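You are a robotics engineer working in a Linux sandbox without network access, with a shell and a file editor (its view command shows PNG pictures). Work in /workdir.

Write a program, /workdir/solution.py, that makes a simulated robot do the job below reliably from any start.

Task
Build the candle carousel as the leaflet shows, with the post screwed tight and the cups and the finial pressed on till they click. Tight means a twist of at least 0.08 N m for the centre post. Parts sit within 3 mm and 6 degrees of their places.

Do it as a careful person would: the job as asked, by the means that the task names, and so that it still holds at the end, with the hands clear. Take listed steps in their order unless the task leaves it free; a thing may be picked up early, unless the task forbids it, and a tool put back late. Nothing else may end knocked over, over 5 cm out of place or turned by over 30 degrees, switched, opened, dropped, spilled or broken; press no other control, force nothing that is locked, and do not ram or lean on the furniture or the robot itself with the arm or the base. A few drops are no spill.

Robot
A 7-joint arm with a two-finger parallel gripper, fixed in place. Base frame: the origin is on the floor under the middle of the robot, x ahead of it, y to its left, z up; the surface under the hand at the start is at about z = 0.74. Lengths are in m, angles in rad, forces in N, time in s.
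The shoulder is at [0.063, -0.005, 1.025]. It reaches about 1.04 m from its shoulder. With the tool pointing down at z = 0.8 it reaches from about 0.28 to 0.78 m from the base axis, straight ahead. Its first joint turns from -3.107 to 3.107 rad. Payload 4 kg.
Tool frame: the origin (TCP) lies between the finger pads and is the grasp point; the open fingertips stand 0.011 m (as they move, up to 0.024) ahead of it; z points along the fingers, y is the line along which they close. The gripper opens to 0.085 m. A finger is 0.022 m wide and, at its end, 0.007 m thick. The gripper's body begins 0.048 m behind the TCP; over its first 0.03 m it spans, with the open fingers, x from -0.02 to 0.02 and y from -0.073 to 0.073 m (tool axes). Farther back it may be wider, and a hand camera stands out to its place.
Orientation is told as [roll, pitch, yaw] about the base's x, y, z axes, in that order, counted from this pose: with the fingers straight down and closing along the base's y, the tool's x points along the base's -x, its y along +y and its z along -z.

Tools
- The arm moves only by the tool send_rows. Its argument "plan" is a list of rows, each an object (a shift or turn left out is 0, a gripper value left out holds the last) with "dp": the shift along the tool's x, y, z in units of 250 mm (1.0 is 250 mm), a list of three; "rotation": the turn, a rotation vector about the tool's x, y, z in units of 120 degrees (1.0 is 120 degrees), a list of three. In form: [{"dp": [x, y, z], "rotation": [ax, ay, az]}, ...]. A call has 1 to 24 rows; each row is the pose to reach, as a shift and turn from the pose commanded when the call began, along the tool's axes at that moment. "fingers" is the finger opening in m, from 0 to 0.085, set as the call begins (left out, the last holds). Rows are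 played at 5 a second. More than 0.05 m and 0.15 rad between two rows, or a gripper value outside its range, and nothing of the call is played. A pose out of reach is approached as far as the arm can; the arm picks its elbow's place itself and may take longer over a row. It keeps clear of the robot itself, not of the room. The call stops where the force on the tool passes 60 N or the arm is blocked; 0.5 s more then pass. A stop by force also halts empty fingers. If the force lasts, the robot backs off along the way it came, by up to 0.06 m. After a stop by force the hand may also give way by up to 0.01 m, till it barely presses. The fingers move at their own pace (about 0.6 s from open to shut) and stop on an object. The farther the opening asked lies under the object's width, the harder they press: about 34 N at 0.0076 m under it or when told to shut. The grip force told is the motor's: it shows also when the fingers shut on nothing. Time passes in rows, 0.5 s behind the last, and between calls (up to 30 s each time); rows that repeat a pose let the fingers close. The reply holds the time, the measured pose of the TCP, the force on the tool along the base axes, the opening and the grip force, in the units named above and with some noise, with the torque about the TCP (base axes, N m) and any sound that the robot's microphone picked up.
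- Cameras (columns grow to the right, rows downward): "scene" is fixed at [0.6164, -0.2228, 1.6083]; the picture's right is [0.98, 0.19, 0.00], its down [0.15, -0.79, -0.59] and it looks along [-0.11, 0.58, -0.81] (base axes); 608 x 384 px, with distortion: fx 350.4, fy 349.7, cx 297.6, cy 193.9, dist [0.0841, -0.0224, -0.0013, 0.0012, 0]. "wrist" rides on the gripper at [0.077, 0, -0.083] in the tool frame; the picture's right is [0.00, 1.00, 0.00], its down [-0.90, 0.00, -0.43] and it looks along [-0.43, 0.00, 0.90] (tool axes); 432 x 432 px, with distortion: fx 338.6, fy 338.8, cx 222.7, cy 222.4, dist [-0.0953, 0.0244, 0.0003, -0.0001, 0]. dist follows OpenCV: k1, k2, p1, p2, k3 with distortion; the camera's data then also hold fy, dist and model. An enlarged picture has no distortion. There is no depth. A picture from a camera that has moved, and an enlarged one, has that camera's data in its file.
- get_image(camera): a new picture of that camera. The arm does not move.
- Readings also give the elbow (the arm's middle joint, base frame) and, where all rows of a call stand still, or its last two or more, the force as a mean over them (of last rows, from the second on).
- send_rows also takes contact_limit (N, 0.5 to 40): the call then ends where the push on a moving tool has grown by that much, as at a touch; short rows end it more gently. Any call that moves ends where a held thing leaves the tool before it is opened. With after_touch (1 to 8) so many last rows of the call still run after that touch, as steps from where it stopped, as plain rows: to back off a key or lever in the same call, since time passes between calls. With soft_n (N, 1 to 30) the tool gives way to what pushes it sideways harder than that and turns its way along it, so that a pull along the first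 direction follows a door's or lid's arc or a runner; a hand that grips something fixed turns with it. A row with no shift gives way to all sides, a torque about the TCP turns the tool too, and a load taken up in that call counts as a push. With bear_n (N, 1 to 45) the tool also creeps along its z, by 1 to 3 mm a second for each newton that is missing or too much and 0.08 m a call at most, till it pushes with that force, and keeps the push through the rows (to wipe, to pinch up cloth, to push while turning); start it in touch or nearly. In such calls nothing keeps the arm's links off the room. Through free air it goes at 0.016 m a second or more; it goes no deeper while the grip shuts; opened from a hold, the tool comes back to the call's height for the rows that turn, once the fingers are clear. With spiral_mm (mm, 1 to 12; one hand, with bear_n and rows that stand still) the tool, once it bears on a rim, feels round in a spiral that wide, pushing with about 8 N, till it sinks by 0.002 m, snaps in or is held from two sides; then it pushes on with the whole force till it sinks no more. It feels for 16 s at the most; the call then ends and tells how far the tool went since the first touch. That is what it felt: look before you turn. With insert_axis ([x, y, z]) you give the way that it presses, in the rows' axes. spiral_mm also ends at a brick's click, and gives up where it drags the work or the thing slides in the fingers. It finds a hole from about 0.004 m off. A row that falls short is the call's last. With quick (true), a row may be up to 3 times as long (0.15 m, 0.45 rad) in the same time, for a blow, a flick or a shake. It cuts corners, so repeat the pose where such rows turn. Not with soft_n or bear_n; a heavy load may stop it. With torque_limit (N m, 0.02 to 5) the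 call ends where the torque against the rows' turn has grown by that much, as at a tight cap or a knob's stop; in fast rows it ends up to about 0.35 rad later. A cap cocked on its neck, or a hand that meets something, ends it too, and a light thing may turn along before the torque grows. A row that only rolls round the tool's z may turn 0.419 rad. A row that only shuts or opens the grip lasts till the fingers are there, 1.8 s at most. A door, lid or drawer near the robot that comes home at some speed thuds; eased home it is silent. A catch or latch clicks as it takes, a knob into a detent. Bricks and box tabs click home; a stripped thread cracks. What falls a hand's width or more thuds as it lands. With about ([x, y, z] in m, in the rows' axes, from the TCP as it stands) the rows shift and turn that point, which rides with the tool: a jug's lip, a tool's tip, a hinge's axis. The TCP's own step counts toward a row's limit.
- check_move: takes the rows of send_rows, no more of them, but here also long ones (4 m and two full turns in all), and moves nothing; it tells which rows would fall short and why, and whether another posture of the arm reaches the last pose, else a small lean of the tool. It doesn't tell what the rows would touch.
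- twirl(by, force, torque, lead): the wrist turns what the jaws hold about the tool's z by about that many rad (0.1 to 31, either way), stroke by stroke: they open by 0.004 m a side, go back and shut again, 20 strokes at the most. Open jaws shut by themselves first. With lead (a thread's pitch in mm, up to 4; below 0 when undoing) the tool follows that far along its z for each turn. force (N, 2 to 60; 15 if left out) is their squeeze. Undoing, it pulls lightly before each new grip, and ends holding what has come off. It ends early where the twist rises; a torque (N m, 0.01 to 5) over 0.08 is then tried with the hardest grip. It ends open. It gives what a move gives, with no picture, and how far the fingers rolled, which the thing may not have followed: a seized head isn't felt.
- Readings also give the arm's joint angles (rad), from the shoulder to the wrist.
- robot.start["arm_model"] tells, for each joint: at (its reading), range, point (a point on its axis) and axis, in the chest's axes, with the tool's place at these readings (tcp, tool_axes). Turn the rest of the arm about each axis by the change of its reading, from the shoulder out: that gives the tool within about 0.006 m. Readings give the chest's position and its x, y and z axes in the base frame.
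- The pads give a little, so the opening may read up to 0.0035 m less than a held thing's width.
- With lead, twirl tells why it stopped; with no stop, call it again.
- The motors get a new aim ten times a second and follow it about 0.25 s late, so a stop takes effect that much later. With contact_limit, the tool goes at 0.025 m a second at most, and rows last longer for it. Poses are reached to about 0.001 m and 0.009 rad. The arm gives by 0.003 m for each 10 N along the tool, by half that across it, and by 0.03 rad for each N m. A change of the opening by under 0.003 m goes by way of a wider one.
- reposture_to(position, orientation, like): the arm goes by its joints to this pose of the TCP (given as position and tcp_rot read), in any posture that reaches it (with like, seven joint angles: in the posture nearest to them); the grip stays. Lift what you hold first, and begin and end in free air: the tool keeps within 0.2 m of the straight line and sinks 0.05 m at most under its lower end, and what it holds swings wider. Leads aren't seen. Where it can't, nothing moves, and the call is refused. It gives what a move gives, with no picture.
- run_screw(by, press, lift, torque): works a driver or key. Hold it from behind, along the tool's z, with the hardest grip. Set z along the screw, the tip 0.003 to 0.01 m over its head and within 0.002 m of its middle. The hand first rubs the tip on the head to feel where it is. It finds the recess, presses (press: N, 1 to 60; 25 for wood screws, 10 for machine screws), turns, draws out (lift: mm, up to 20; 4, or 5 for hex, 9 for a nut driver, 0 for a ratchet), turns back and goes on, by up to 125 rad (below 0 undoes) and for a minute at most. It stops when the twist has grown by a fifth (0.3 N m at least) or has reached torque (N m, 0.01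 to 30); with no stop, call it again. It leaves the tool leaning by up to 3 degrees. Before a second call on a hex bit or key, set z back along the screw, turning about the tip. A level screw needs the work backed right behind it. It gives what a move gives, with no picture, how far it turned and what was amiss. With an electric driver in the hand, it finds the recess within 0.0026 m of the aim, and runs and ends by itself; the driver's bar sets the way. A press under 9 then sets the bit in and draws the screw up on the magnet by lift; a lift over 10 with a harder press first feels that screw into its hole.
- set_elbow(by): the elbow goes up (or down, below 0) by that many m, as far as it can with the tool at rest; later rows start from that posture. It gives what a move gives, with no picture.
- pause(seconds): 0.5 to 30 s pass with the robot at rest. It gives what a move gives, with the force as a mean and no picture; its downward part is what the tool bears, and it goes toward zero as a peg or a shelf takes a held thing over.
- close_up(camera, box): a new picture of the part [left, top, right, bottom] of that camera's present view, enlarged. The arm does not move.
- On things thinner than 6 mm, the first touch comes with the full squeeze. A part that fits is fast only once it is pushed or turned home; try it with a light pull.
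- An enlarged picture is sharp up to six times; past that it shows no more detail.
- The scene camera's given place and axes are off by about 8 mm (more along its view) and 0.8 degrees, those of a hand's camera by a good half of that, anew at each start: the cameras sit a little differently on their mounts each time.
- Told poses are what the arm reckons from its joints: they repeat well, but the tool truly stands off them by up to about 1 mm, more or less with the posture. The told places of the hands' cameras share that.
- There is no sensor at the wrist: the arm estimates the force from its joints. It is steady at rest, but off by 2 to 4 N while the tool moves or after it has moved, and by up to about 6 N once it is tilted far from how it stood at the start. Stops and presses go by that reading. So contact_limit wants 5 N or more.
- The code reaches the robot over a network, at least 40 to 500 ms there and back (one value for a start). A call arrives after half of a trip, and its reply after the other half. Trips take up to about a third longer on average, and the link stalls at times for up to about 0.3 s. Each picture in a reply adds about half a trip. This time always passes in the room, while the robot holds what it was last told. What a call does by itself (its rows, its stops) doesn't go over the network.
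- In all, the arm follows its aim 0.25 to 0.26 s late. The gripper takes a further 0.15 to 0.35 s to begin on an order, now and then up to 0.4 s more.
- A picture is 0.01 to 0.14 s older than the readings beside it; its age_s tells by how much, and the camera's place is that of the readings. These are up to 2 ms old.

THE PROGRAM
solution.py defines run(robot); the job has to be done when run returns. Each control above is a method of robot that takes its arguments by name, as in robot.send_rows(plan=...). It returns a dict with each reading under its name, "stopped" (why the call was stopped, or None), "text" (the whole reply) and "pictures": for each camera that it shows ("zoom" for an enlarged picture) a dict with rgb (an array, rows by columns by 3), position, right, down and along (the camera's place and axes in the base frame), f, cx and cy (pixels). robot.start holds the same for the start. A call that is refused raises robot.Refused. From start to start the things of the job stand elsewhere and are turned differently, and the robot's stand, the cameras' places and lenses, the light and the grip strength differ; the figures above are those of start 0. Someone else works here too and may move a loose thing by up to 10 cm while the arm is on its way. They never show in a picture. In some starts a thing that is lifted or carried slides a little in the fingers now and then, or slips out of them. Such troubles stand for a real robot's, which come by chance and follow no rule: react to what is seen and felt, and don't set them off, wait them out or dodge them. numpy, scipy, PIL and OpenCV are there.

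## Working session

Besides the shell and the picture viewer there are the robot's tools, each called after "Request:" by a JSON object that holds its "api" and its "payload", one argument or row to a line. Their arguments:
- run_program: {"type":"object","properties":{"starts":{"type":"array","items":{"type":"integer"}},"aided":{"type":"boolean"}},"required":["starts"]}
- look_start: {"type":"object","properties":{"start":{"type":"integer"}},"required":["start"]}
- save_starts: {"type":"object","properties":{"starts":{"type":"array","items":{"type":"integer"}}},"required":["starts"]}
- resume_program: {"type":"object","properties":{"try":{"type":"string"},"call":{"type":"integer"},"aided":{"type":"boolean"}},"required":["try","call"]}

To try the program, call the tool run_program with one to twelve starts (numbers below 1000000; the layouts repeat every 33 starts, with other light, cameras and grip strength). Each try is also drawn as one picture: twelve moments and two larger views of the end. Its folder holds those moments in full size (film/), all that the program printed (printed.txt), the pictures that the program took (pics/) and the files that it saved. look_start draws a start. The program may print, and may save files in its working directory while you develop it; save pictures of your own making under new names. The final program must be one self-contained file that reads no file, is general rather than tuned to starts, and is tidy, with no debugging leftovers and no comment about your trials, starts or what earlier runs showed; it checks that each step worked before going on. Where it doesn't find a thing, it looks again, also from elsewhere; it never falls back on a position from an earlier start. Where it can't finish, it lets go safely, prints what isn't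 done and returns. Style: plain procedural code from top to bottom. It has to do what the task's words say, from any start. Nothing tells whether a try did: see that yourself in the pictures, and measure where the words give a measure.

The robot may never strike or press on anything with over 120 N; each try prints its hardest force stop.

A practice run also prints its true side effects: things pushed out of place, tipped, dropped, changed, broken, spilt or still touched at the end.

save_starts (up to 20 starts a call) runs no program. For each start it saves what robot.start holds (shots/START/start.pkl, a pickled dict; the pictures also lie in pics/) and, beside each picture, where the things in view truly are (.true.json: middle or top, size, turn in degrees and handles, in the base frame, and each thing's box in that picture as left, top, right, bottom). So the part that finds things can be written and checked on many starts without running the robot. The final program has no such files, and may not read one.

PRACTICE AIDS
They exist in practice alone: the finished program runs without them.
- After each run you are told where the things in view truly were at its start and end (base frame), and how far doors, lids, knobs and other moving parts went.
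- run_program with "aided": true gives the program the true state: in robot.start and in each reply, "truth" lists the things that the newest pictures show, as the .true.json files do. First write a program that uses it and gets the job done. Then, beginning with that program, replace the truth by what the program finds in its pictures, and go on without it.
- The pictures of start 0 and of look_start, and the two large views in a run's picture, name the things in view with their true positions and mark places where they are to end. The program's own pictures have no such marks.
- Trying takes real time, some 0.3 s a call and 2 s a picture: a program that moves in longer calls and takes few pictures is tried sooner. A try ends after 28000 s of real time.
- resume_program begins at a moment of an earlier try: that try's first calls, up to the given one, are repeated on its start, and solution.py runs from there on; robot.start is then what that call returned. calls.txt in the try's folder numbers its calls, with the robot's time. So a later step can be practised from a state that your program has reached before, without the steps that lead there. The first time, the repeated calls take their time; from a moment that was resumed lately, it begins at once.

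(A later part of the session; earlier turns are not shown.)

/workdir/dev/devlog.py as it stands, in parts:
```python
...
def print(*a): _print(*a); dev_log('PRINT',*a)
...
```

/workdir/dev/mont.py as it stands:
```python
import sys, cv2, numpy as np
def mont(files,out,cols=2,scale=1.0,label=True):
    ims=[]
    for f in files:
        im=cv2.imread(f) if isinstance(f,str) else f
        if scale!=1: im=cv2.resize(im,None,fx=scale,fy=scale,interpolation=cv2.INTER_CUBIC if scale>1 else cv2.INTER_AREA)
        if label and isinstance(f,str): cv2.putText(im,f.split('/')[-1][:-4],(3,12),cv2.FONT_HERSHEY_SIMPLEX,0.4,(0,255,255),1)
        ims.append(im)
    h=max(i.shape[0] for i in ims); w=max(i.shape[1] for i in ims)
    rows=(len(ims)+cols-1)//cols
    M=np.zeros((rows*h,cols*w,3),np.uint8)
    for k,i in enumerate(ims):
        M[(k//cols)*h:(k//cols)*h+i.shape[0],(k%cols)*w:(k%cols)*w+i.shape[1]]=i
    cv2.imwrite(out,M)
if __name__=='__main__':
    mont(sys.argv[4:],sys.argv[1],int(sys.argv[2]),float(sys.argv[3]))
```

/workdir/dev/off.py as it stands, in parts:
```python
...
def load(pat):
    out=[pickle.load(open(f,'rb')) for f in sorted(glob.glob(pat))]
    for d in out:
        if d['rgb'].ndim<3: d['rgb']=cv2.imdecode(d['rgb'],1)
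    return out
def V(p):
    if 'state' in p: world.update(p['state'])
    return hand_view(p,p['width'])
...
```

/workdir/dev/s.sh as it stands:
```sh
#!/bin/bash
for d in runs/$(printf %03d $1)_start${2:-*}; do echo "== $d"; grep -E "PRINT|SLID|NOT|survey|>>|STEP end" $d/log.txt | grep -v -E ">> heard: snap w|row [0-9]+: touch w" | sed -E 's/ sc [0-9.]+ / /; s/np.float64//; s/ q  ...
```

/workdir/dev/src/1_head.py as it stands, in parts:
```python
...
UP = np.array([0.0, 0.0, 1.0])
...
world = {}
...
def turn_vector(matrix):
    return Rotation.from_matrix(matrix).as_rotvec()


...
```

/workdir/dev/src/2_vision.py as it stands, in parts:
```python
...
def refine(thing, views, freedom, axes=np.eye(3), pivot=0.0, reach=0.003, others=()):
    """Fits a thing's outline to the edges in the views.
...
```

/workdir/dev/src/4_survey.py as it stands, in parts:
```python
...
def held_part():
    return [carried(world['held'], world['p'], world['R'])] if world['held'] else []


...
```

View /workdir/tmp/a.png

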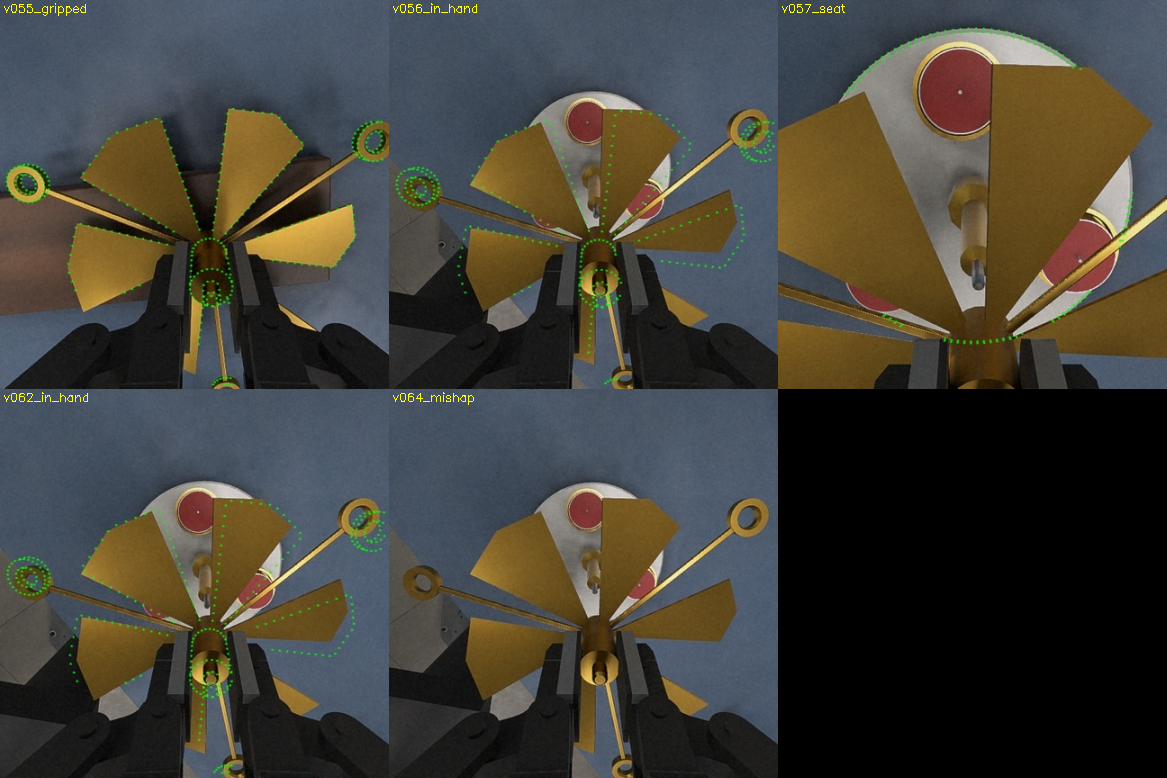

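```bash
cd /workdir; grep -n -B3 -A18 "PRINT the tealight" runs/015_start6/log.txt | cut -c1-200; grep -n "tealight" runs/015_start6/log.txt | head -3 | cut -c1-200; ls runs/015_start6/*mishap*; grep -B8 -A1 "NOT SEATED" runs/015_start1/log.txt | cut -c1-220; grep -A14 "survey" runs/015_start18/log.txt | cut -c1-160
```

```text
110-[358 c147]   v45 wide tealight [611.8  78.6 740. ] yaw -0.0 slant 0.0 sc 0.96 m 1.00 |T d [ 0.8  0.6 -0. ] yaw 19.0 tilt 0 moved [ 4.24 10.54  0.03] 0.0deg
111-[358 c147]   grip 0.0151 roll -0.3176 tilt 0.0000
112-[360 c149]   v46 near tealight [611.8  78.6 740. ] yaw -0.0 slant 0.0 sc 0.96 m 0.00 |T d [ 39.8 -61.4  -0. ] yaw 21.0 tilt 0 moved [0. 0. 0.] 0.0deg
113:[360 c149] PRINT the tealight is not where it was
114-[371 c157] survey -0.8298 0.7442 leaflet (array([0.72, 0.05, 0.74]), np.float64(0.0)) missing []
115-[371 c157]     fan [ 581.1 -389.3  760.5] yaw 64.8 slant 0.0 sc 0.72 m 0.96 |T d [17.1  0.7 -0.5] yaw -85.0 tilt 0
116-[371 c157]     tealight [574. 141. 740.] yaw -0.0 slant 0.0 sc 0.86 m 1.00 |T d [ 2.  1. -0.] yaw 21.0 tilt 0
117-[371 c157]     drop [ 343.9 -155.7  746. ] yaw -0.0 slant 0.0 sc 0.58 m 0.85 |T d [ 0.9 -1.7  0.5] yaw -83.0 tilt 0
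118-[371 c157]     drop [ 348.7 -201.3  746. ] yaw -0.0 slant 0.0 sc 0.59 m 0.80 |T d [ 0.7 -1.3 -0.5] yaw -83.0 tilt 2
119-[371 c157]     drop [ 333.3 -110.8  746. ] yaw -0.0 slant 0.0 sc 0.56 m 0.78 |T d [-3.7 -0.8  0.5] yaw -83.0 tilt 0
120-[371 c157]     finial [ 644.7 -117.3  740. ] yaw -0.0 slant 0.0 sc 0.62 m 0.82 |T d [ 2.7 -0.3 -0. ] yaw -7.0 tilt 0
121-[377 c159]   v51 wide tealight [573.2 140.8 740. ] yaw 0.0 slant 0.0 sc 0.95 m 1.00 |T d [ 1.2  0.8 -0. ] yaw 21.0 tilt 0 moved [-0.38  0.71  0.04] 0.0deg
122-[377 c159]   grip 0.0154 roll -1.0947 tilt 0.0000
123-[379 c161]   v52 near tealight [572.8 141.3 740.1] yaw -0.0 slant 0.1 sc 0.95 m 1.00 |T d [0.8 1.3 0.1] yaw 21.0 tilt 0 moved [-0.62 -0.01 -0.11] 0.1deg
124-[380 c162]   centred [-0.52 -0.08]
125-[383 c165]   v53 gripped tealight [573.1 141.4 740.1] yaw 0.0 slant 0.2 sc 0.95 m 0.99 |T d [0.1 1.4 0.1] yaw 21.0 tilt 0 moved [ 0.06 -0.3  -0.03] 0.1deg
126-[383 c165]   held [-0.11 -0.06 31.69] [-0.  0. -1.]
127-[388 c168]   v54 in hand tealight [384.2  12.9 820.7] yaw -9.9 slant 0.2 sc 0.95 m 0.97 |T d [ 1.2  0.9 -0.3] yaw 11.0 tilt 0 moved [ 0.25  0.11 -0.03] 0.1deg
128-[388 c169]   v55 seat cup [384.5  13.7 756.2] yaw 79.9 slant 0.0 sc 0.00 m 0.99 |T d [0.5 0.7 0.2] yaw -126.0 tilt 0 moved [ 0.16 -0.03  0.14] 0.0deg
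129-[388 c169]   placing 0.0155 roll -1.0438 tilt -0.0012
130-[391 c171]   centred [-0.43 -0.08]
131-[393 c172]   lowered: gap -0.3958 off [0.23 0.68] F [-0.8, -0.8, -0.6]
8:[12 c7]     tealight [609.4  89.7 740. ] yaw -0.0 slant 0.0 sc 0.90 m 1.00 |T d [-1.6 11.7 -0. ] yaw 19.0 tilt 0
9:[12 c7]     tealight [635. 218. 740.] yaw 0.0 slant 0.0 sc 0.89 m 1.00 |T d [-2. 10. -0.] yaw -148.0 tilt 0
10:[12 c7]     tealight [609.5 -31.  740. ] yaw -0.0 slant 0.0 sc 0.75 m 1.00 |T d [ 5.5  6.  -0. ] yaw -150.0 tilt 0
runs/015_start6/v047_mishap.jpg
[225 c57]   v21 seat foot [557.9 444.4 740.2] yaw 46.0 slant 0.0 sc 0.96 m 0.93 |T d [ 0.9 -0.6  0.2] yaw -44.0 tilt 0 moved [-0.37  0.2   0.04] 0.0deg
[225 c57]   placing 0.0037 roll -0.7117 tilt 0.1463
[229 c59]   centred [-0.2   0.09]
[234 c60]   >> heard: snap w 0.0448 g 22.0000 q [ 0.79  1.16  0.07  0.72  0.03  1.13 -0.68]
[234 c60]   lowered: gap -0.1437 off [0.07 0.42] F [-2.1, -2.9, 10.2]
[245 c65]   >> stopped in row 21: touch w 0.0000 g 11.9000 q [ 0.79  1.16  0.07  0.71  0.03  1.16 -0.68]
[245 c65]   thumb [-0.14 -0.15  0.17] [-0.6, -1.9, 3.9] True
[249 c68]   v22 seated cup [594.7 484.  753.4] yaw 106.5 slant 3.6 sc 0.00 m 0.40 |T d [-0.7 -1.6 -2.6] yaw -22.0 tilt 0 moved [-2.21  0.46  2.73] 3.6deg
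[249 c68]   NOT SEATED?
[249 c68] STEP cup 1 cpu 12.3288 q [ 0.79  1.1   0.07  0.64  0.03  1.28 -0.67]
[13 c8] survey 0.0949 1.5971 leaflet (array([0.54, 0.48, 0.74]), np.float64(0.6632251157578453)) missing ['drop']
[13 c8]     foot [450.3 376.5 740.5] yaw 36.9 slant 0.0 sc 0.96 m 1.00 |T d [ 0.3 -5.5  0.5] yaw -54.0 tilt 0
[13 c8]     fan [692.8 114.3 760.6] yaw 101.3 slant 0.0 sc 0.74 m 1.00 |T d [ 7.8  6.3 -0.4] yaw -49.0 tilt 0
[13 c8]     post [595.  229.2 752. ] yaw 0.0 slant 0.0 sc 0.81 m 0.95 |T d [ 1.1 -5.8  0. ] yaw -49.0 tilt 0
[13 c8]     cup [387.3 742.  740. ] yaw -0.0 slant 0.0 sc 0.85 m 1.00 |T d [-0.7 -5.  -0. ] yaw -4.0 tilt 0
[13 c8]     cup [217.3 563.9 740. ] yaw -0.0 slant 0.0 sc 0.89 m 0.88 |T d [-0.7 -5.1  0. ] yaw 78.0 tilt 0
[13 c8]     cup [147.6 616.9 740. ] yaw 0.0 slant 0.0 sc 0.90 m 0.83 |T d [ 3.6 -3.1  0. ] yaw -149.0 tilt 0
[13 c8]     tealight [289.6 259.6 740. ] yaw 0.0 slant 0.0 sc 0.90 m 1.00 |T d [-0.4 -5.4 -0. ] yaw -59.0 tilt 0
[13 c8]     tealight [323.5 533.3 740. ] yaw -0.0 slant 0.0 sc 0.88 m 1.00 |T d [ 4.5 -3.7 -0. ] yaw -15.0 tilt 0
[13 c8]     tealight [260.2 626.2 740. ] yaw 0.0 slant 0.0 sc 0.88 m 1.00 |T d [ 4.2 -2.8 -0. ] yaw -145.0 tilt 0
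[13 c8]     drop [534.1 141.3 746. ] yaw 0.0 slant 0.0 sc 0.74 m 1.00 |T d [-3.9 -4.7 -0.5] yaw -50.0 tilt 2
[13 c8]     finial [486.5  85.8 740. ] yaw -0.0 slant 0.0 sc 0.60 m 0.88 |T d [-3.5 -4.2 -0. ] yaw 58.0 tilt 0
[24 c16] survey 0.0949 1.5971 leaflet (array([0.38, 0.32, 0.74]), np.float64(0.06981317007977318)) missing ['foot', 'post', 'cup', 'drop']
[24 c16]     fan [695.9 113.5 760.6] yaw 101.4 slant 0.0 sc 0.73 m 0.97 |T d [10.9  5.5 -0.4] yaw -49.0 tilt 0
[24 c16]     cup [220.1 565.  740. ] yaw -0.0 slant 0.0 sc 0.91 m 1.00 |T d [ 2.1 -4.   0. ] yaw 78.0 tilt 0
[24 c16]     cup [145.8 616.2 740. ] yaw 0.0 slant 0.0 sc 0.89 m 1.00 |T d [ 1.8 -3.8  0. ] yaw -149.0 tilt 0
[24 c16]     tealight [258.4 625.6 740. ] yaw 0.0 slant 0.0 sc 0.90 m 1.00 |T d [ 2.4 -3.4 -0. ] yaw -145.0 tilt 0
[24 c16]     tealight [287.5 260.7 740. ] yaw -0.0 slant 0.0 sc 0.89 m 1.00 |T d [-2.5 -4.3 -0. ] yaw -59.0 tilt 0
[24 c16]     tealight [321.7 532.6 740. ] yaw 0.0 slant 0.0 sc 0.88 m 1.00 |T d [ 2.7 -4.4 -0. ] yaw -15.0 tilt 0
[24 c16]     drop [533.6 143.  746. ] yaw -0.0 slant 0.0 sc 0.80 m 0.91 |T d [-4.4 -3.  -0.5] yaw -50.0 tilt 2
[24 c16]     drop [504.8 179.2 746. ] yaw 0.0 slant 0.0 sc 0.78 m 0.90 |T d [-4.2 -1.8  0.5] yaw -50.0 tilt 0
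[24 c16]     finial [485.7  88.2 740. ] yaw 0.0 slant 0.0 sc 0.65 m 0.86 |T d [-4.3 -1.8 -0. ] yaw 58.0 tilt 0
[38 c26] survey 0.0949 1.5971 leaflet (array([0.55, 0.47, 0.74]), np.float64(0.6632251157578453)) missing ['tealight']
[38 c26]     foot [450.3 376.3 740.7] yaw 36.1 slant 0.1 sc 0.96 m 0.91 |T d [ 0.3 -5.7  0.7] yaw -54.0 tilt 0
[38 c26]     fan [694.6 113.3 760.5] yaw 101.3 slant 0.0 sc 0.77 m 0.98 |T d [ 9.6  5.3 -0.5] yaw -49.0 tilt 0
[38 c26]     post [592.1 230.1 752. ] yaw -0.0 slant 0.0 sc 0.93 m 0.95 |T d [-1.8 -4.9 -0. ] yaw -49.0 tilt 0
[38 c26]     cup [220.5 564.5 740. ] yaw -0.0 slant 0.0 sc 0.91 m 1.00 |T d [ 2.5 -4.5  0. ] yaw 78.0 tilt 0
[38 c26]     cup [146.3 615.7 740. ] yaw -0.0 slant 0.0 sc 0.90 m 0.96 |T d [ 2.3 -4.3  0. ] yaw -149.0 tilt 0
[38 c26]     cup [390.5 742.8 740. ] yaw 0.0 slant 0.0 sc 0.86 m 0.98 |T d [ 2.5 -4.2 -0. ] yaw -4.0 tilt 0
[38 c26]     tealight [255.7 624.1 740. ] yaw -0.0 slant 0.0 sc 0.84 m 1.00 |T d [-0.3 -4.9 -0. ] yaw -145.0 tilt 0
[38 c26]     tealight [322.1 532.  740. ] yaw 0.0 slant 0.0 sc 0.81 m 1.00 |T d [ 3.1 -5.  -0. ] yaw -15.0 tilt 0
[38 c26]     drop [507.3 176.4 746. ] yaw -0.0 slant 0.0 sc 0.75 m 0.90 |T d [-1.7 -4.6  0.5] yaw -50.0 tilt 0
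[38 c26]     drop [535.9 140.3 746. ] yaw 0.0 slant 0.0 sc 0.80 m 0.75 |T d [-2.1 -5.7 -0.5] yaw -50.0 tilt 2
[38 c26]     drop [478.3 210.9 746. ] yaw -0.0 slant 0.0 sc 0.73 m 0.76 |T d [-1.7 -5.1  0.5] yaw -50.0 tilt 0
[38 c26]     finial [485.2  86.5 740. ] yaw -0.0 slant 0.0 sc 0.64 m 1.00 |T d [-4.8 -3.5 -0. ] yaw 58.0 tilt 0
[62 c38] lens [-4.42 -3.3   1.64  1.96 -0.05  0.25] misfit 1.4851 foot [449.9 382.6 740.3] yaw 36.3 slant 0.0 sc 0.00 m 0.00 |T d [-0.1  0.6  0.3] yaw -54.0 til
[62 c38] lens [-4.42 -3.37  1.63  1.66 -0.05  0.4 ] misfit 1.0733 foot [449.9 382.6 740.2] yaw 36.3 slant 0.0 sc 0.00 m 0.00 |T d [-0.1  0.6  0.2] yaw -54.0 til
--
[364 c171] survey 0.0949 1.5971 leaflet (array([0.54, 0.49, 0.74]), np.float64(0.6981317007977318)) missing ['drop']
[364 c171]     fan [696.5 118.8 760.5] yaw 101.3 slant 0.0 sc 0.74 m 1.00 |T d [11.5 10.8 -0.5] yaw -49.0 tilt 0
[364 c171]     tealight [289.9 266.3 740. ] yaw 0.0 slant 0.0 sc 0.87 m 1.00 |T d [-0.1  1.3 -0. ] yaw -59.0 tilt 0
[364 c171]     drop [538.1 145.7 746. ] yaw -0.0 slant 0.0 sc 0.72 m 0.94 |T d [ 0.1 -0.3 -0.5] yaw -50.0 tilt 2
[364 c171]     drop [482.  213.3 746. ] yaw 0.0 slant 0.0 sc 0.59 m 0.89 |T d [ 2.  -2.7  0.5] yaw -50.0 tilt 0
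[364 c171]     finial [490.6  90.6 740. ] yaw -0.0 slant 0.0 sc 0.58 m 1.00 |T d [ 0.6  0.6 -0. ] yaw 58.0 tilt 0
[377 c179] survey 0.0949 1.5971 leaflet (array([0.3 , 0.45, 0.74]), np.float64(0.6283185307179586)) missing []
[377 c179]     fan [696.2 119.4 760.5] yaw 101.4 slant 0.0 sc 0.72 m 0.97 |T d [11.1 11.4 -0.5] yaw -49.0 tilt 0
[377 c179]     tealight [289.7 266.3 740. ] yaw -0.0 slant 0.0 sc 0.90 m 1.00 |T d [-0.3  1.3 -0. ] yaw -59.0 tilt 0
[377 c179]     drop [509.1 182.3 746. ] yaw 0.0 slant 0.0 sc 0.78 m 1.00 |T d [0.1 1.3 0.5] yaw -50.0 tilt 0
[377 c179]     drop [537.8 145.2 746. ] yaw 0.0 slant 0.0 sc 0.76 m 0.95 |T d [-0.2 -0.8 -0.5] yaw -50.0 tilt 2
[377 c179]     drop [480.2 216.9 746. ] yaw -0.0 slant 0.0 sc 0.64 m 1.00 |T d [0.2 0.9 0.5] yaw -50.0 tilt 0
[377 c179]     finial [490.3  91.3 740. ] yaw 0.0 slant 0.0 sc 0.60 m 1.00 |T d [ 0.3  1.3 -0. ] yaw 58.0 tilt 0
[384 c181]   v62 wide tealight [289.5 266.  739.8] yaw -0.0 slant 0.0 sc 0.93 m 1.00 |T d [-0.5  1.  -0.2] yaw -59.0 tilt 0 moved [-0.17 -0.29  0.16] 0.0deg
[384 c181]   grip -0.0006 roll 1.0431 tilt 0.0000
[385 c183]   v63 near tealight [289.7 266.  739.9] yaw 0.0 slant 0.1 sc 0.93 m 1.00 |T d [-0.3  1.  -0.1] yaw -59.0 tilt 0 moved [-0.05  0.23 -0.05] 0.1deg
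[387 c184]   centred [0.19 0.26]
[389 c187]   v64 gripped tealight [289.8 266.2 739.9] yaw 0.0 slant 0.2 sc 0.93 m 0.95 |T d [-0.2  1.2 -0.1] yaw -59.0 tilt 0 moved [ 0.16  0.13 -0.02] 0.1deg
[389 c187]   held [-0.28  0.1  31.39] [ 0.  0. -1.]
[394 c190]   v65 in hand tealight [455.7 327.3 819.9] yaw -8.6 slant 0.2 sc 0.93 m 0.94 |T d [-0.3  0.3 -0.1] yaw -67.0 tilt 0 moved [ 0.06  0.13 -0.12] 0.1deg
[394 c191]   v66 seat cup [455.9 327.4 756.3] yaw 96.2 slant 0.0 sc 0.00 m 0.99 |T d [-0.1  1.4  0.3] yaw 77.0 tilt 0 moved [0.16 0.03 0.01] 0.0deg
```

```bash
cd /workdir; cat > tmp/t1.py <<'E'
exec(open('dev/off.py').read())
for n in (56,58,62):
    p=load(f'runs/015_start15/v{n:03d}.pkl')[0]; v=V(p)
    part=held_part()[0]; R=world['R']
    t=time.time()
    for dz in (0,0.004,0.008,0.012):
        g=dict(part,p=part['p']-dz*UP)
        f=refine(g,[v],[0.003,0.0003,0.003,0.02,0.08,0.1],R,0.016,reach=0.006)
        f=refine(f,[v],[0.003,0.0003,0.003,0.02,0.08,0.1],R,0.016,reach=0.003)
        c=lambda t:t['p']+t['R'][:,2]*0.026
        print(n,dz,f['match'],(c(f)-c(part))@R*1e3,np.degrees(turn_vector(f['R']@part['R'].T))@R,'world',(c(f)-c(part))*1e3,np.degrees(turn_vector(f['R']@part['R'].T)),time.time()-t)
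E
python3 tmp/t1.py; sed -n '176,183p' runs/015_start15/calls.txt | cut -c1-250
```

```text
56 0 0.9186746987951807 [-1.4855 -0.0645  6.7006] [ 0.6325  0.493  -4.4897] world [ 0.0042 -0.4032 -6.8518] [0.5098 0.01   4.5322] 0.17754149436950684
56 0.004 0.9186746987951807 [-1.4858 -0.0709  6.7007] [ 0.6295  0.493  -4.4917] world [-0.0021 -0.4047 -6.8519] [0.5105 0.0067 4.5337] 0.34523844718933105
56 0.008 0.9186746987951807 [-1.4858 -0.0708  6.7007] [ 0.6295  0.4932 -4.4917] world [-0.002  -0.4048 -6.8519] [0.5107 0.0068 4.5337] 0.5195128917694092
56 0.012 0.9204892966360856 [-1.4898 -0.069   6.7015] [ 0.6193  0.4984 -4.4998] world [ 0.0006 -0.4081 -6.8533] [ 0.5181 -0.0033  4.54  ] 0.7141983509063721
58 0 0.9357798165137615 [-1.5025 -0.0785  6.7001] [ 0.6054  0.5102 -4.5114] world [ 0.0128 -0.3988 -6.8554] [ 0.52   -0.0323  4.5507] 0.1688535213470459
58 0.004 0.9357798165137615 [-1.5023 -0.0819  6.6997] [ 0.6058  0.5095 -4.5104] world [ 0.0094 -0.3994 -6.8549] [ 0.5192 -0.0319  4.5497] 0.3440513610839844
58 0.008 0.9357798165137615 [-1.5024 -0.0821  6.6999] [ 0.6058  0.5096 -4.5103] world [ 0.0093 -0.3995 -6.8551] [ 0.5194 -0.0319  4.5495] 0.5185658931732178
58 0.012 0.9296636085626911 [-1.504  -0.0853  6.7015] [ 0.5958  0.5111 -4.515 ] world [ 0.0063 -0.4015 -6.857 ] [ 0.5229 -0.042   4.5526] 0.6932601928710938
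62 0 0.9204892966360856 [-1.4938 -0.0647  6.6952] [ 0.6254  0.4812 -4.4849] world [ 0.0122 -0.4169 -6.8475] [0.4951 0.0042 4.5268] 0.16943740844726562
62 0.004 0.927710843373494 [-1.4934 -0.0702  6.6966] [ 0.632   0.4785 -4.4796] world [ 0.0067 -0.4175 -6.8487] [0.4909 0.0109 4.5226] 0.34630441665649414
62 0.008 0.927710843373494 [-1.4935 -0.0698  6.6967] [ 0.6322  0.4786 -4.4796] world [ 0.0071 -0.4175 -6.8489] [0.491  0.0111 4.5226] 0.5267512798309326
62 0.012 0.9235474006116208 [-1.4953 -0.0682  6.6969] [ 0.6188  0.4825 -4.4875] world [ 0.0091 -0.4189 -6.8493] [ 0.4977 -0.0023  4.5283] 0.7364475727081299
176 414.7 s send_rows
177 415.0 s close_up
178 417.4 s send_rows
179 421.7 s send_rows
180 421.9 s close_up
181 422.4 s close_up
182 424.4 s send_rows
183 427.7 s send_rows
```

```bash
cd /workdir; for k in post cup tealight fan finial drop; do grep -h "in hand $k" runs/01[45]_*/log.txt | sed -E 's/.*in hand ([a-z]+).* m ([0-9.]+) \|T d (\[[^]]*\]).*moved/\1 \2 \3/' | head -9; done; echo; for k in post cup tealight fan finial drop; do grep -h "seated $k" runs/015_*/log.txt | sed -E 's/.*seated ([a-z]+).*slant ([0-9.]+).* m ([0-9.]+) \|T d (\[[^]]*\]).*(tilt [0-9]+) moved/\1 sl \2 m \3 \4 \5/' | head -9; done; grep -h -E "twist|rolled" runs/015_start6/log.txt | cut -c1-300
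```

```text
post 0.92 [-0.9 -1.  -1.1] [-0.01  0.48  1.61] 0.2deg
post 0.96 [ 0.5 -0.9 -1.7] [-0.29  0.04  0.95] 0.3deg
post 0.98 [-0.9 -0.3 -2. ] [-0.68  0.52  1.65] 0.6deg
post 0.96 [ 1.4  0.2 -2.6] [-0.53 -0.05  2.3 ] 0.8deg
post 0.96 [ 0.3 -0.2 -0.8] [0.13 0.37 1.01] 0.4deg
post 0.96 [ 0.3  0.1 -1.9] [-0.53 -0.37  1.44] 0.8deg
post 0.98 [ 0.9  1.2 -0.9] [-0.41 -0.27  1.05] 0.4deg
cup 0.93 [-1.2 -0.3 -1.1] [-0.23 -0.05  0.29] 0.2deg
cup 0.94 [-1.2 -0.8 -0.9] [-0.66  0.12  0.53] 0.2deg
cup 0.90 [-0.6 -1.2 -1.2] [-0.44  0.07  0.17] 0.4deg
cup 0.95 [ 0.5 -1.1 -0.8] [-0.33  0.2  -0.39] 0.3deg
cup 0.96 [ 0.7 -0.5 -0. ] [-0.01  0.19 -0.24] 0.2deg
cup 0.95 [ 1.3 -1.1  0.1] [-0.17 -0.14  0.02] 0.2deg
cup 0.94 [-1.   0.  -0.6] [-0.65  0.46  0.9 ] 0.2deg
cup 0.94 [-1.1  0.3 -1. ] [-0.25  0.18  0.11] 0.1deg
cup 0.96 [-1.5  0.3 -0.7] [-0.84 -0.05  0.5 ] 0.3deg
tealight 0.95 [-1.2 -0.5 -0.7] [-0.13  0.12 -0.19] 0.4deg
tealight 0.96 [-0.6 -0.4 -1.2] [-0.24  0.23  0.51] 0.4deg
tealight 1.00 [-1.2 -0.5 -0.5] [-0.22 -0.27  0.38] 0.4deg
tealight 0.98 [ 1.  -1.3 -0.3] [-0.23  0.26  0.17] 0.3deg
tealight 1.00 [ 1.2 -1.   0.5] [ 0.11 -0.06 -0.36] 0.3deg
tealight 0.98 [ 1.1 -1.2 -0.6] [-0.04 -0.53  0.31] 0.2deg
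tealight 0.97 [-1.2 -0.  -0.7] [-0.47  0.03  0.63] 0.1deg
tealight 0.98 [-1.5 -0.1 -0.7] [-0.24  0.28  0.32] 0.2deg
tealight 0.99 [-1.5  0.7 -0.8] [-0.24 -0.38  0.17] 0.1deg
fan 0.94 [14.2  4.2 -0.7] [ 0.11 -0.12  0.42] 0.2deg
fan 0.92 [11.9 10.1 -0.2] [-0.19  0.72 -0.19] 0.2deg
fan 0.93 [13.3 -5.   0. ] [0.52 0.51 0.32] 0.3deg
fan 0.92 [13.2 -8.6  0.1] [-0.07  0.17 -0.52] 0.1deg
fan 0.33 [-5.1 13.6  6.8] [-1.05  0.06  0.48] 0.3deg
fan 0.30 [-5.1 13.8  6.1] [-1.03 -0.04  0.78] 0.1deg
fan 0.33 [-5.4 13.6  5.9] [-1.1  -0.03  1.22] 0.5deg
fan 0.34 [-5.3 12.8  5.4] [-1.01  0.01  1.08] 0.6deg
fan 0.98 [12.5  9.9 -0.4] [-0.05  0.01 -0.13] 0.2deg
finial 1.00 [-1.3 -1.  -1.9] [-0.57 -0.45  1.46] 0.6deg
finial 0.94 [ 1.4 -1.6 -0.8] [-0.44  0.41  1.12] 0.8deg
finial 0.83 [-1.9  0.4 -1.9] [-0.82  0.04  2.4 ] 1.7deg
finial 0.79 [-0.1  0.3 -2.3] [-0.86 -0.5   1.73] 1.7deg
finial 0.94 [-0.4 -0.3 -1.5] [-1.17 -0.02  1.45] 1.2deg
finial 0.82 [ 0.2  1.2 -1.9] [-0.88  0.2   1.8 ] 0.9deg
drop 0.73 [-0.7  0.  -2. ] [-1.75  0.95  1.39] 1.2deg
drop 0.72 [-1.  -0.4 -1.5] [-1.91  0.31  1.41] 0.7deg
drop 0.67 [-0.4  0.  -1.8] [-1.68 -0.33  1.53] 0.9deg
drop 0.79 [ 1.7 -0.7 -0.6] [-1.36  0.31  0.27] 1.0deg
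drop 0.82 [ 1.1 -0.3 -0.6] [-1.55  0.1   0.36] 0.8deg
drop 0.79 [ 1.2 -0.7 -0.7] [-1.45 -0.38  1.11] 1.1deg
drop 0.79 [-0.1  0.7 -0.6] [-1.45  0.26  0.03] 1.0deg
drop 0.76 [-0.8  1.3 -2.2] [-1.44 -1.11  2.37] 0.8deg
drop 0.87 [-0.9  0.1 -1.5] [-2.12  0.24  1.39] 0.8deg

post sl 0.2 m 1.00 [ 0.9 -0.6 -1. ] tilt 0 [-0.12  0.3   1.22] 0.2deg
post sl 0.2 m 0.98 [-0.5  0.2 -1.3] tilt 0 [-0.35  0.73  1.31] 0.2deg
post sl 0.2 m 0.94 [ 0.6 -0.1 -1.7] tilt 0 [-0.48 -0.03  1.87] 0.2deg
post sl 0.1 m 0.97 [ 0.4 -0.6 -0.9] tilt 0 [-0.18  0.44  1.44] 0.1deg
post sl 0.1 m 0.98 [-0.5  0.1 -1. ] tilt 0 [-0.53  0.04  1.2 ] 0.1deg
post sl 0.1 m 0.99 [ 0.7  0.3 -1.2] tilt 0 [0.11 0.81 1.59] 0.1deg
cup sl 3.6 m 0.40 [-0.7 -1.6 -2.6] tilt 0 [-2.21  0.46  2.73] 3.6deg
cup sl 0.1 m 0.97 [ 1.  -0.7 -0.3] tilt 0 [ 0.37 -0.01  0.55] 0.1deg
cup sl 0.2 m 1.00 [ 0.9 -0.9 -0.3] tilt 0 [0.21 0.38 0.59] 0.2deg
cup sl 0.1 m 0.99 [-0.4  0.5 -0.8] tilt 0 [-0.05  0.13  0.81] 0.1deg
cup sl 0.1 m 1.00 [-0.6  0.4 -0.8] tilt 0 [-0.12  0.5   0.83] 0.1deg
cup sl 0.1 m 0.99 [-0.5  1.1 -0.8] tilt 0 [0.22 0.09 0.8 ] 0.1deg
cup sl 0.3 m 0.98 [ 0.6  0.4 -0.8] tilt 0 [-0.23  0.55  1.08] 0.3deg
cup sl 0.1 m 0.96 [ 0.1  0.1 -1. ] tilt 0 [-0.    0.26  1.25] 0.1deg
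cup sl 0.2 m 0.99 [ 1.  -0.2 -0.8] tilt 0 [-0.26  0.43  1.06] 0.2deg
tealight sl 0.3 m 1.00 [ 1.7 -0.8 -0.2] tilt 0 [-0.22  0.37  0.48] 0.3deg
tealight sl 0.2 m 1.00 [ 1.3 -0.9  0. ] tilt 0 [-0.72 -0.08  0.21] 0.2deg
tealight sl 0.2 m 1.00 [ 1.1 -0.5 -0.1] tilt 0 [0.14 0.17 0.4 ] 0.2deg
tealight sl 0.1 m 1.00 [-0.9 -0.1 -0.6] tilt 0 [-0.21 -0.52  0.56] 0.1deg
tealight sl 0.1 m 1.00 [-0.9 -0.1 -0.4] tilt 0 [ 0.15 -0.15  0.35] 0.1deg
tealight sl 0.1 m 1.00 [-0.7  0.2 -0.7] tilt 0 [-0.14 -0.05  0.66] 0.1deg
tealight sl 0.3 m 1.00 [ 0.2 -0.6 -0.9] tilt 0 [-0.15  0.15  1.16] 0.3deg
tealight sl 0.3 m 1.00 [ 0.1  0.5 -0.4] tilt 0 [-0.55 -0.58  0.7 ] 0.3deg
tealight sl 0.3 m 1.00 [ 0.4 -0.7 -0.6] tilt 0 [-0.21 -0.22  0.82] 0.3deg
fan sl 0.3 m 0.94 [12.  10.  -0.3] tilt 0 [ 0.04 -0.49  0.1 ] 0.3deg
fan sl 0.2 m 0.94 [13.3 -4.9 -0.5] tilt 0 [ 0.13 -0.03  0.06] 0.2deg
fan sl 0.1 m 0.93 [12.9 -8.9 -0.5] tilt 0 [ 0.37 -0.51  0.26] 0.1deg
fan sl 0.1 m 0.98 [11.8  9.8 -0.6] tilt 0 [ 0.2  -0.15  0.43] 0.1deg
fan sl 0.3 m 0.95 [14.8  6.1 -0.5] tilt 0 [ 0.06 -0.49  0.34] 0.3deg
finial sl 0.3 m 0.98 [ 1.2 -0.6 -0.1] tilt 0 [ 0.18  0.13 -0.11] 0.3deg
finial sl 2.8 m 0.94 [-0.6  0.6 -0.6] tilt 3 [ 1.02 -0.13  0.11] 2.8deg
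finial sl 1.8 m 0.96 [ 0.1 -0.1 -0.3] tilt 2 [0.53 0.37 0.14] 1.8deg
finial sl 0.3 m 0.98 [-0.1  1.   0.1] tilt 0 [ 0.31 -0.1  -0.2 ] 0.3deg
finial sl 0.9 m 0.95 [0.7 0.3 0. ] tilt 1 [ 0.45  0.39 -0.17] 0.9deg
drop sl 3.6 m 0.77 [1.2 0.5 3.8] tilt 3 [-1.24  0.02  0.92] 3.6deg
drop sl 3.0 m 0.97 [ 1.3 -0.5  0.5] tilt 3 [-1.29  1.41 -0.75] 3.0deg
drop sl 0.4 m 0.81 [ 1.5 -1.3  1.3] tilt 0 [ 0.34  0.5  -1.57] 0.4deg
drop sl 0.3 m 0.90 [ 0.2  0.2 -0.3] tilt 0 [ 0.53  0.34 -0.18] 0.3deg
drop sl 2.0 m 0.91 [-0.6  0.6 -0.2] tilt 2 [ 0.08 -0.98  2.75] 2.0deg
drop sl 0.3 m 0.95 [-0.4  0.1 -1. ] tilt 0 [ 0.54 -0.23  0.58] 0.3deg
drop sl 1.1 m 0.95 [ 0.5 -0.2 -0.6] tilt 1 [0.98 0.4  1.4 ] 1.1deg
drop sl 0.7 m 0.63 [ 1.7 -2.1  4.4] tilt 1 [ 2.42 -0.45 -4.62] 0.7deg
drop sl 0.3 m 0.91 [ 0.4 -0.3 -0.5] tilt 0 [-0.48  0.33  1.32] 0.3deg
[123 c36]   >> fingers rolled: 14.312 | strokes: 6 w 0.0191 g 0.1000 q [ 1.09  0.66  1.32  2.15 -0.81  0.97 -3.06]
[194 c37]   >> fingers rolled: 10.559 | strokes: 7 | stopped: the twist at the wrist rose to the torque asked for w 0.0191 g 0.1000 q [ 0.53  0.38  0.43  2.13 -0.26  0.69 -0.79]
```

```bash
cd /workdir; grep -h -E "(near|gripped|in hand) (drop|finial)|ring off" runs/015_start13/log.txt runs/015_start10/log.txt | sed -E 's/ sc [0-9.]+//; s/yaw [-0-9.]+ //g' | cut -c1-170; d=runs/015_start13; ls $d | grep -E "gripped|in_hand|near" | tail -12 | tr '\n' ' '; python3 dev/mont.py tmp/a.png 3 1.0 $(ls $d/*.jpg | grep -E "gripped|in_hand|near" | tail -12 | sed -n '1,3p;10,12p')
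```

```text
[415 c188]   v58 near finial [ 497.8 -211.7  739.9] slant 0.1 m 0.99 |T d [ 0.8  0.3 -0.1] tilt 0 moved [0.01 0.31 0.06] 0.1deg
[420 c192]   v59 gripped finial [ 498.  -210.9  739.9] slant 0.3 m 0.64 |T d [ 1.   0.2 -0.1] tilt 1 moved [-0.14 -0.87  0.03] 0.2deg
[425 c195]   v60 in hand finial [376.4 -70.1 957.7] slant 1.9 m 0.79 |T d [-0.1  0.3 -2.3] tilt 1 moved [-0.86 -0.5   1.73] 1.7deg
[444 c206]   v64 near drop [ 326.9 -309.2  746. ] slant 1.8 m 0.90 |T d [ 0.9 -1.2 -0.6] tilt 2 moved [ 0.19 -1.54  0.03] 1.8deg
[448 c210]   v65 gripped drop [ 326.9 -309.4  746. ] slant 1.7 m 0.73 |T d [ 0.9 -1.4 -0.6] tilt 2 moved [0.17 0.02 0.01] 0.2deg
[456 c213]   v66 in hand drop [306.2 -22.4 924.8] slant 0.2 m 0.69 |T d [ 1.3  0.7 -0.7] tilt 1 moved [-0.69  0.4   0.88] 0.2deg
[460 c217]   ring off [-0.14  0.28]
[463 c219]   ring off [0.14 0.23]
[476 c228]   v72 near drop [ 368.3 -226.8  746. ] slant 0.9 m 0.88 |T d [1.  0.8 0.5] tilt 0 moved [0.63 0.13 0.02] 0.9deg
[481 c232]   v73 gripped drop [ 368.2 -226.5  746. ] slant 1.0 m 0.63 |T d [1.  1.  0.5] tilt 0 moved [ 0.11 -0.27  0.  ] 0.3deg
[488 c235]   v74 in hand drop [ 370.7 -156.4  925. ] slant 0.6 m 0.76 |T d [ 0.7  0.2 -1.5] tilt 1 moved [-1.65 -0.22  1.17] 0.5deg
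[491 c238]   ring off [ 0.04 -0.28]
[494 c240]   ring off [0.18 0.29]
[505 c248]   v80 near drop [ 348.2 -269.2  746. ] slant 1.4 m 0.77 |T d [ 1.7 -0.7  0.5] tilt 0 moved [ 1.64 -0.06  0.01] 1.3deg
[510 c252]   v81 gripped drop [ 348.2 -269.7  746. ] slant 1.4 m 0.60 |T d [ 1.8 -1.   0.5] tilt 0 moved [0.32 0.27 0.01] 0.3deg
[517 c255]   v82 in hand drop [453.8 -34.7 925. ] slant 1.1 m 0.73 |T d [ 0.3  0.6 -0.5] tilt 1 moved [-1.72 -0.03  0.69] 1.1deg
[522 c260]   ring off [-0.13  0.82]
[526 c263]   ring off [ 0.02 -0.16]
[453 c184]   v58 near finial [ 464.2 -395.5  739.9] slant 0.1 m 0.98 |T d [-0.7  0.5 -0.1] tilt 0 moved [-0.18  0.48  0.08] 0.1deg
[459 c188]   v59 gripped finial [ 464.1 -395.4  739.8] slant 0.3 m 0.72 |T d [-0.8  0.6 -0.2] tilt 0 moved [-0.1  -0.11  0.05] 0.2deg
[465 c191]   v60 in hand finial [372.7 -35.6 957.1] slant 1.8 m 0.83 |T d [-1.9  0.4 -1.9] tilt 0 moved [-0.82  0.04  2.4 ] 1.7deg
[484 c201]   v64 near drop [ 385.3 -277.9  746. ] slant 1.7 m 0.85 |T d [-0.6 -0.2 -0.5] tilt 2 moved [ 0.14 -1.61  0.02] 1.7deg
[490 c205]   v65 gripped drop [ 385.7 -278.2  746. ] slant 1.7 m 0.71 |T d [-0.2 -0.1 -0.5] tilt 1 moved [ 0.4 -0.3  0. ] 0.7deg
[498 c208]   v66 in hand drop [292.4  -2.6 924.9] slant 0.9 m 0.79 |T d [-0.1  0.7 -0.6] tilt 1 moved [-1.45  0.26  0.03] 1.0deg
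[504 c212]   ring off [-0.01  0.45]
[508 c214]   ring off [-0.15  0.44]
[522 c222]   v72 near drop [ 397.  -235.1  746. ] slant 1.1 m 0.86 |T d [-0.3 -0.6  0.5] tilt 0 moved [0.9  0.41 0.01] 1.0deg
[528 c226]   v73 gripped drop [ 397.1 -235.2  746. ] slant 1.3 m 0.59 |T d [ 0.2 -0.5 -0.5] tilt 1 moved [ 0.14 -0.09 -0.  ] 0.7deg
[533 c229]   v74 in hand drop [ 382.8 -119.6  923.3] slant 1.0 m 0.76 |T d [-0.8  1.3 -2.2] tilt 1 moved [-1.44 -1.11  2.37] 0.8deg
[537 c232]   ring off [0.87 0.51]
[542 c235]   ring off [-0.23  0.27]
[554 c243]   v80 near drop [ 409.9 -190.8  746. ] slant 1.2 m 0.87 |T d [0.2 0.4 0.5] tilt 0 moved [1.44 0.34 0.01] 1.2deg
[560 c247]   v81 gripped drop [ 409.8 -191.2  746. ] slant 1.4 m 0.59 |T d [ 0.4  0.4 -0.5] tilt 1 moved [0.13 0.38 0.  ] 0.9deg
[569 c250]   v82 in hand drop [442.   13.6 924. ] slant 1.0 m 0.87 |T d [-0.9  0.1 -1.5] tilt 1 moved [-2.12  0.24  1.39] 0.8deg
[575 c254]   ring off [-0.6   0.14]
[579 c256]   ring off [0.06 0.45]
v058_near.jpg v059_gripped.jpg v060_in_hand.jpg v064_near.jpg v065_gripped.jpg v066_in_hand.jpg v072_near.jpg v073_gripped.jpg v074_in_hand.jpg v080_near.jpg v081_gripped.jpg v082_in_hand.jpg 
```

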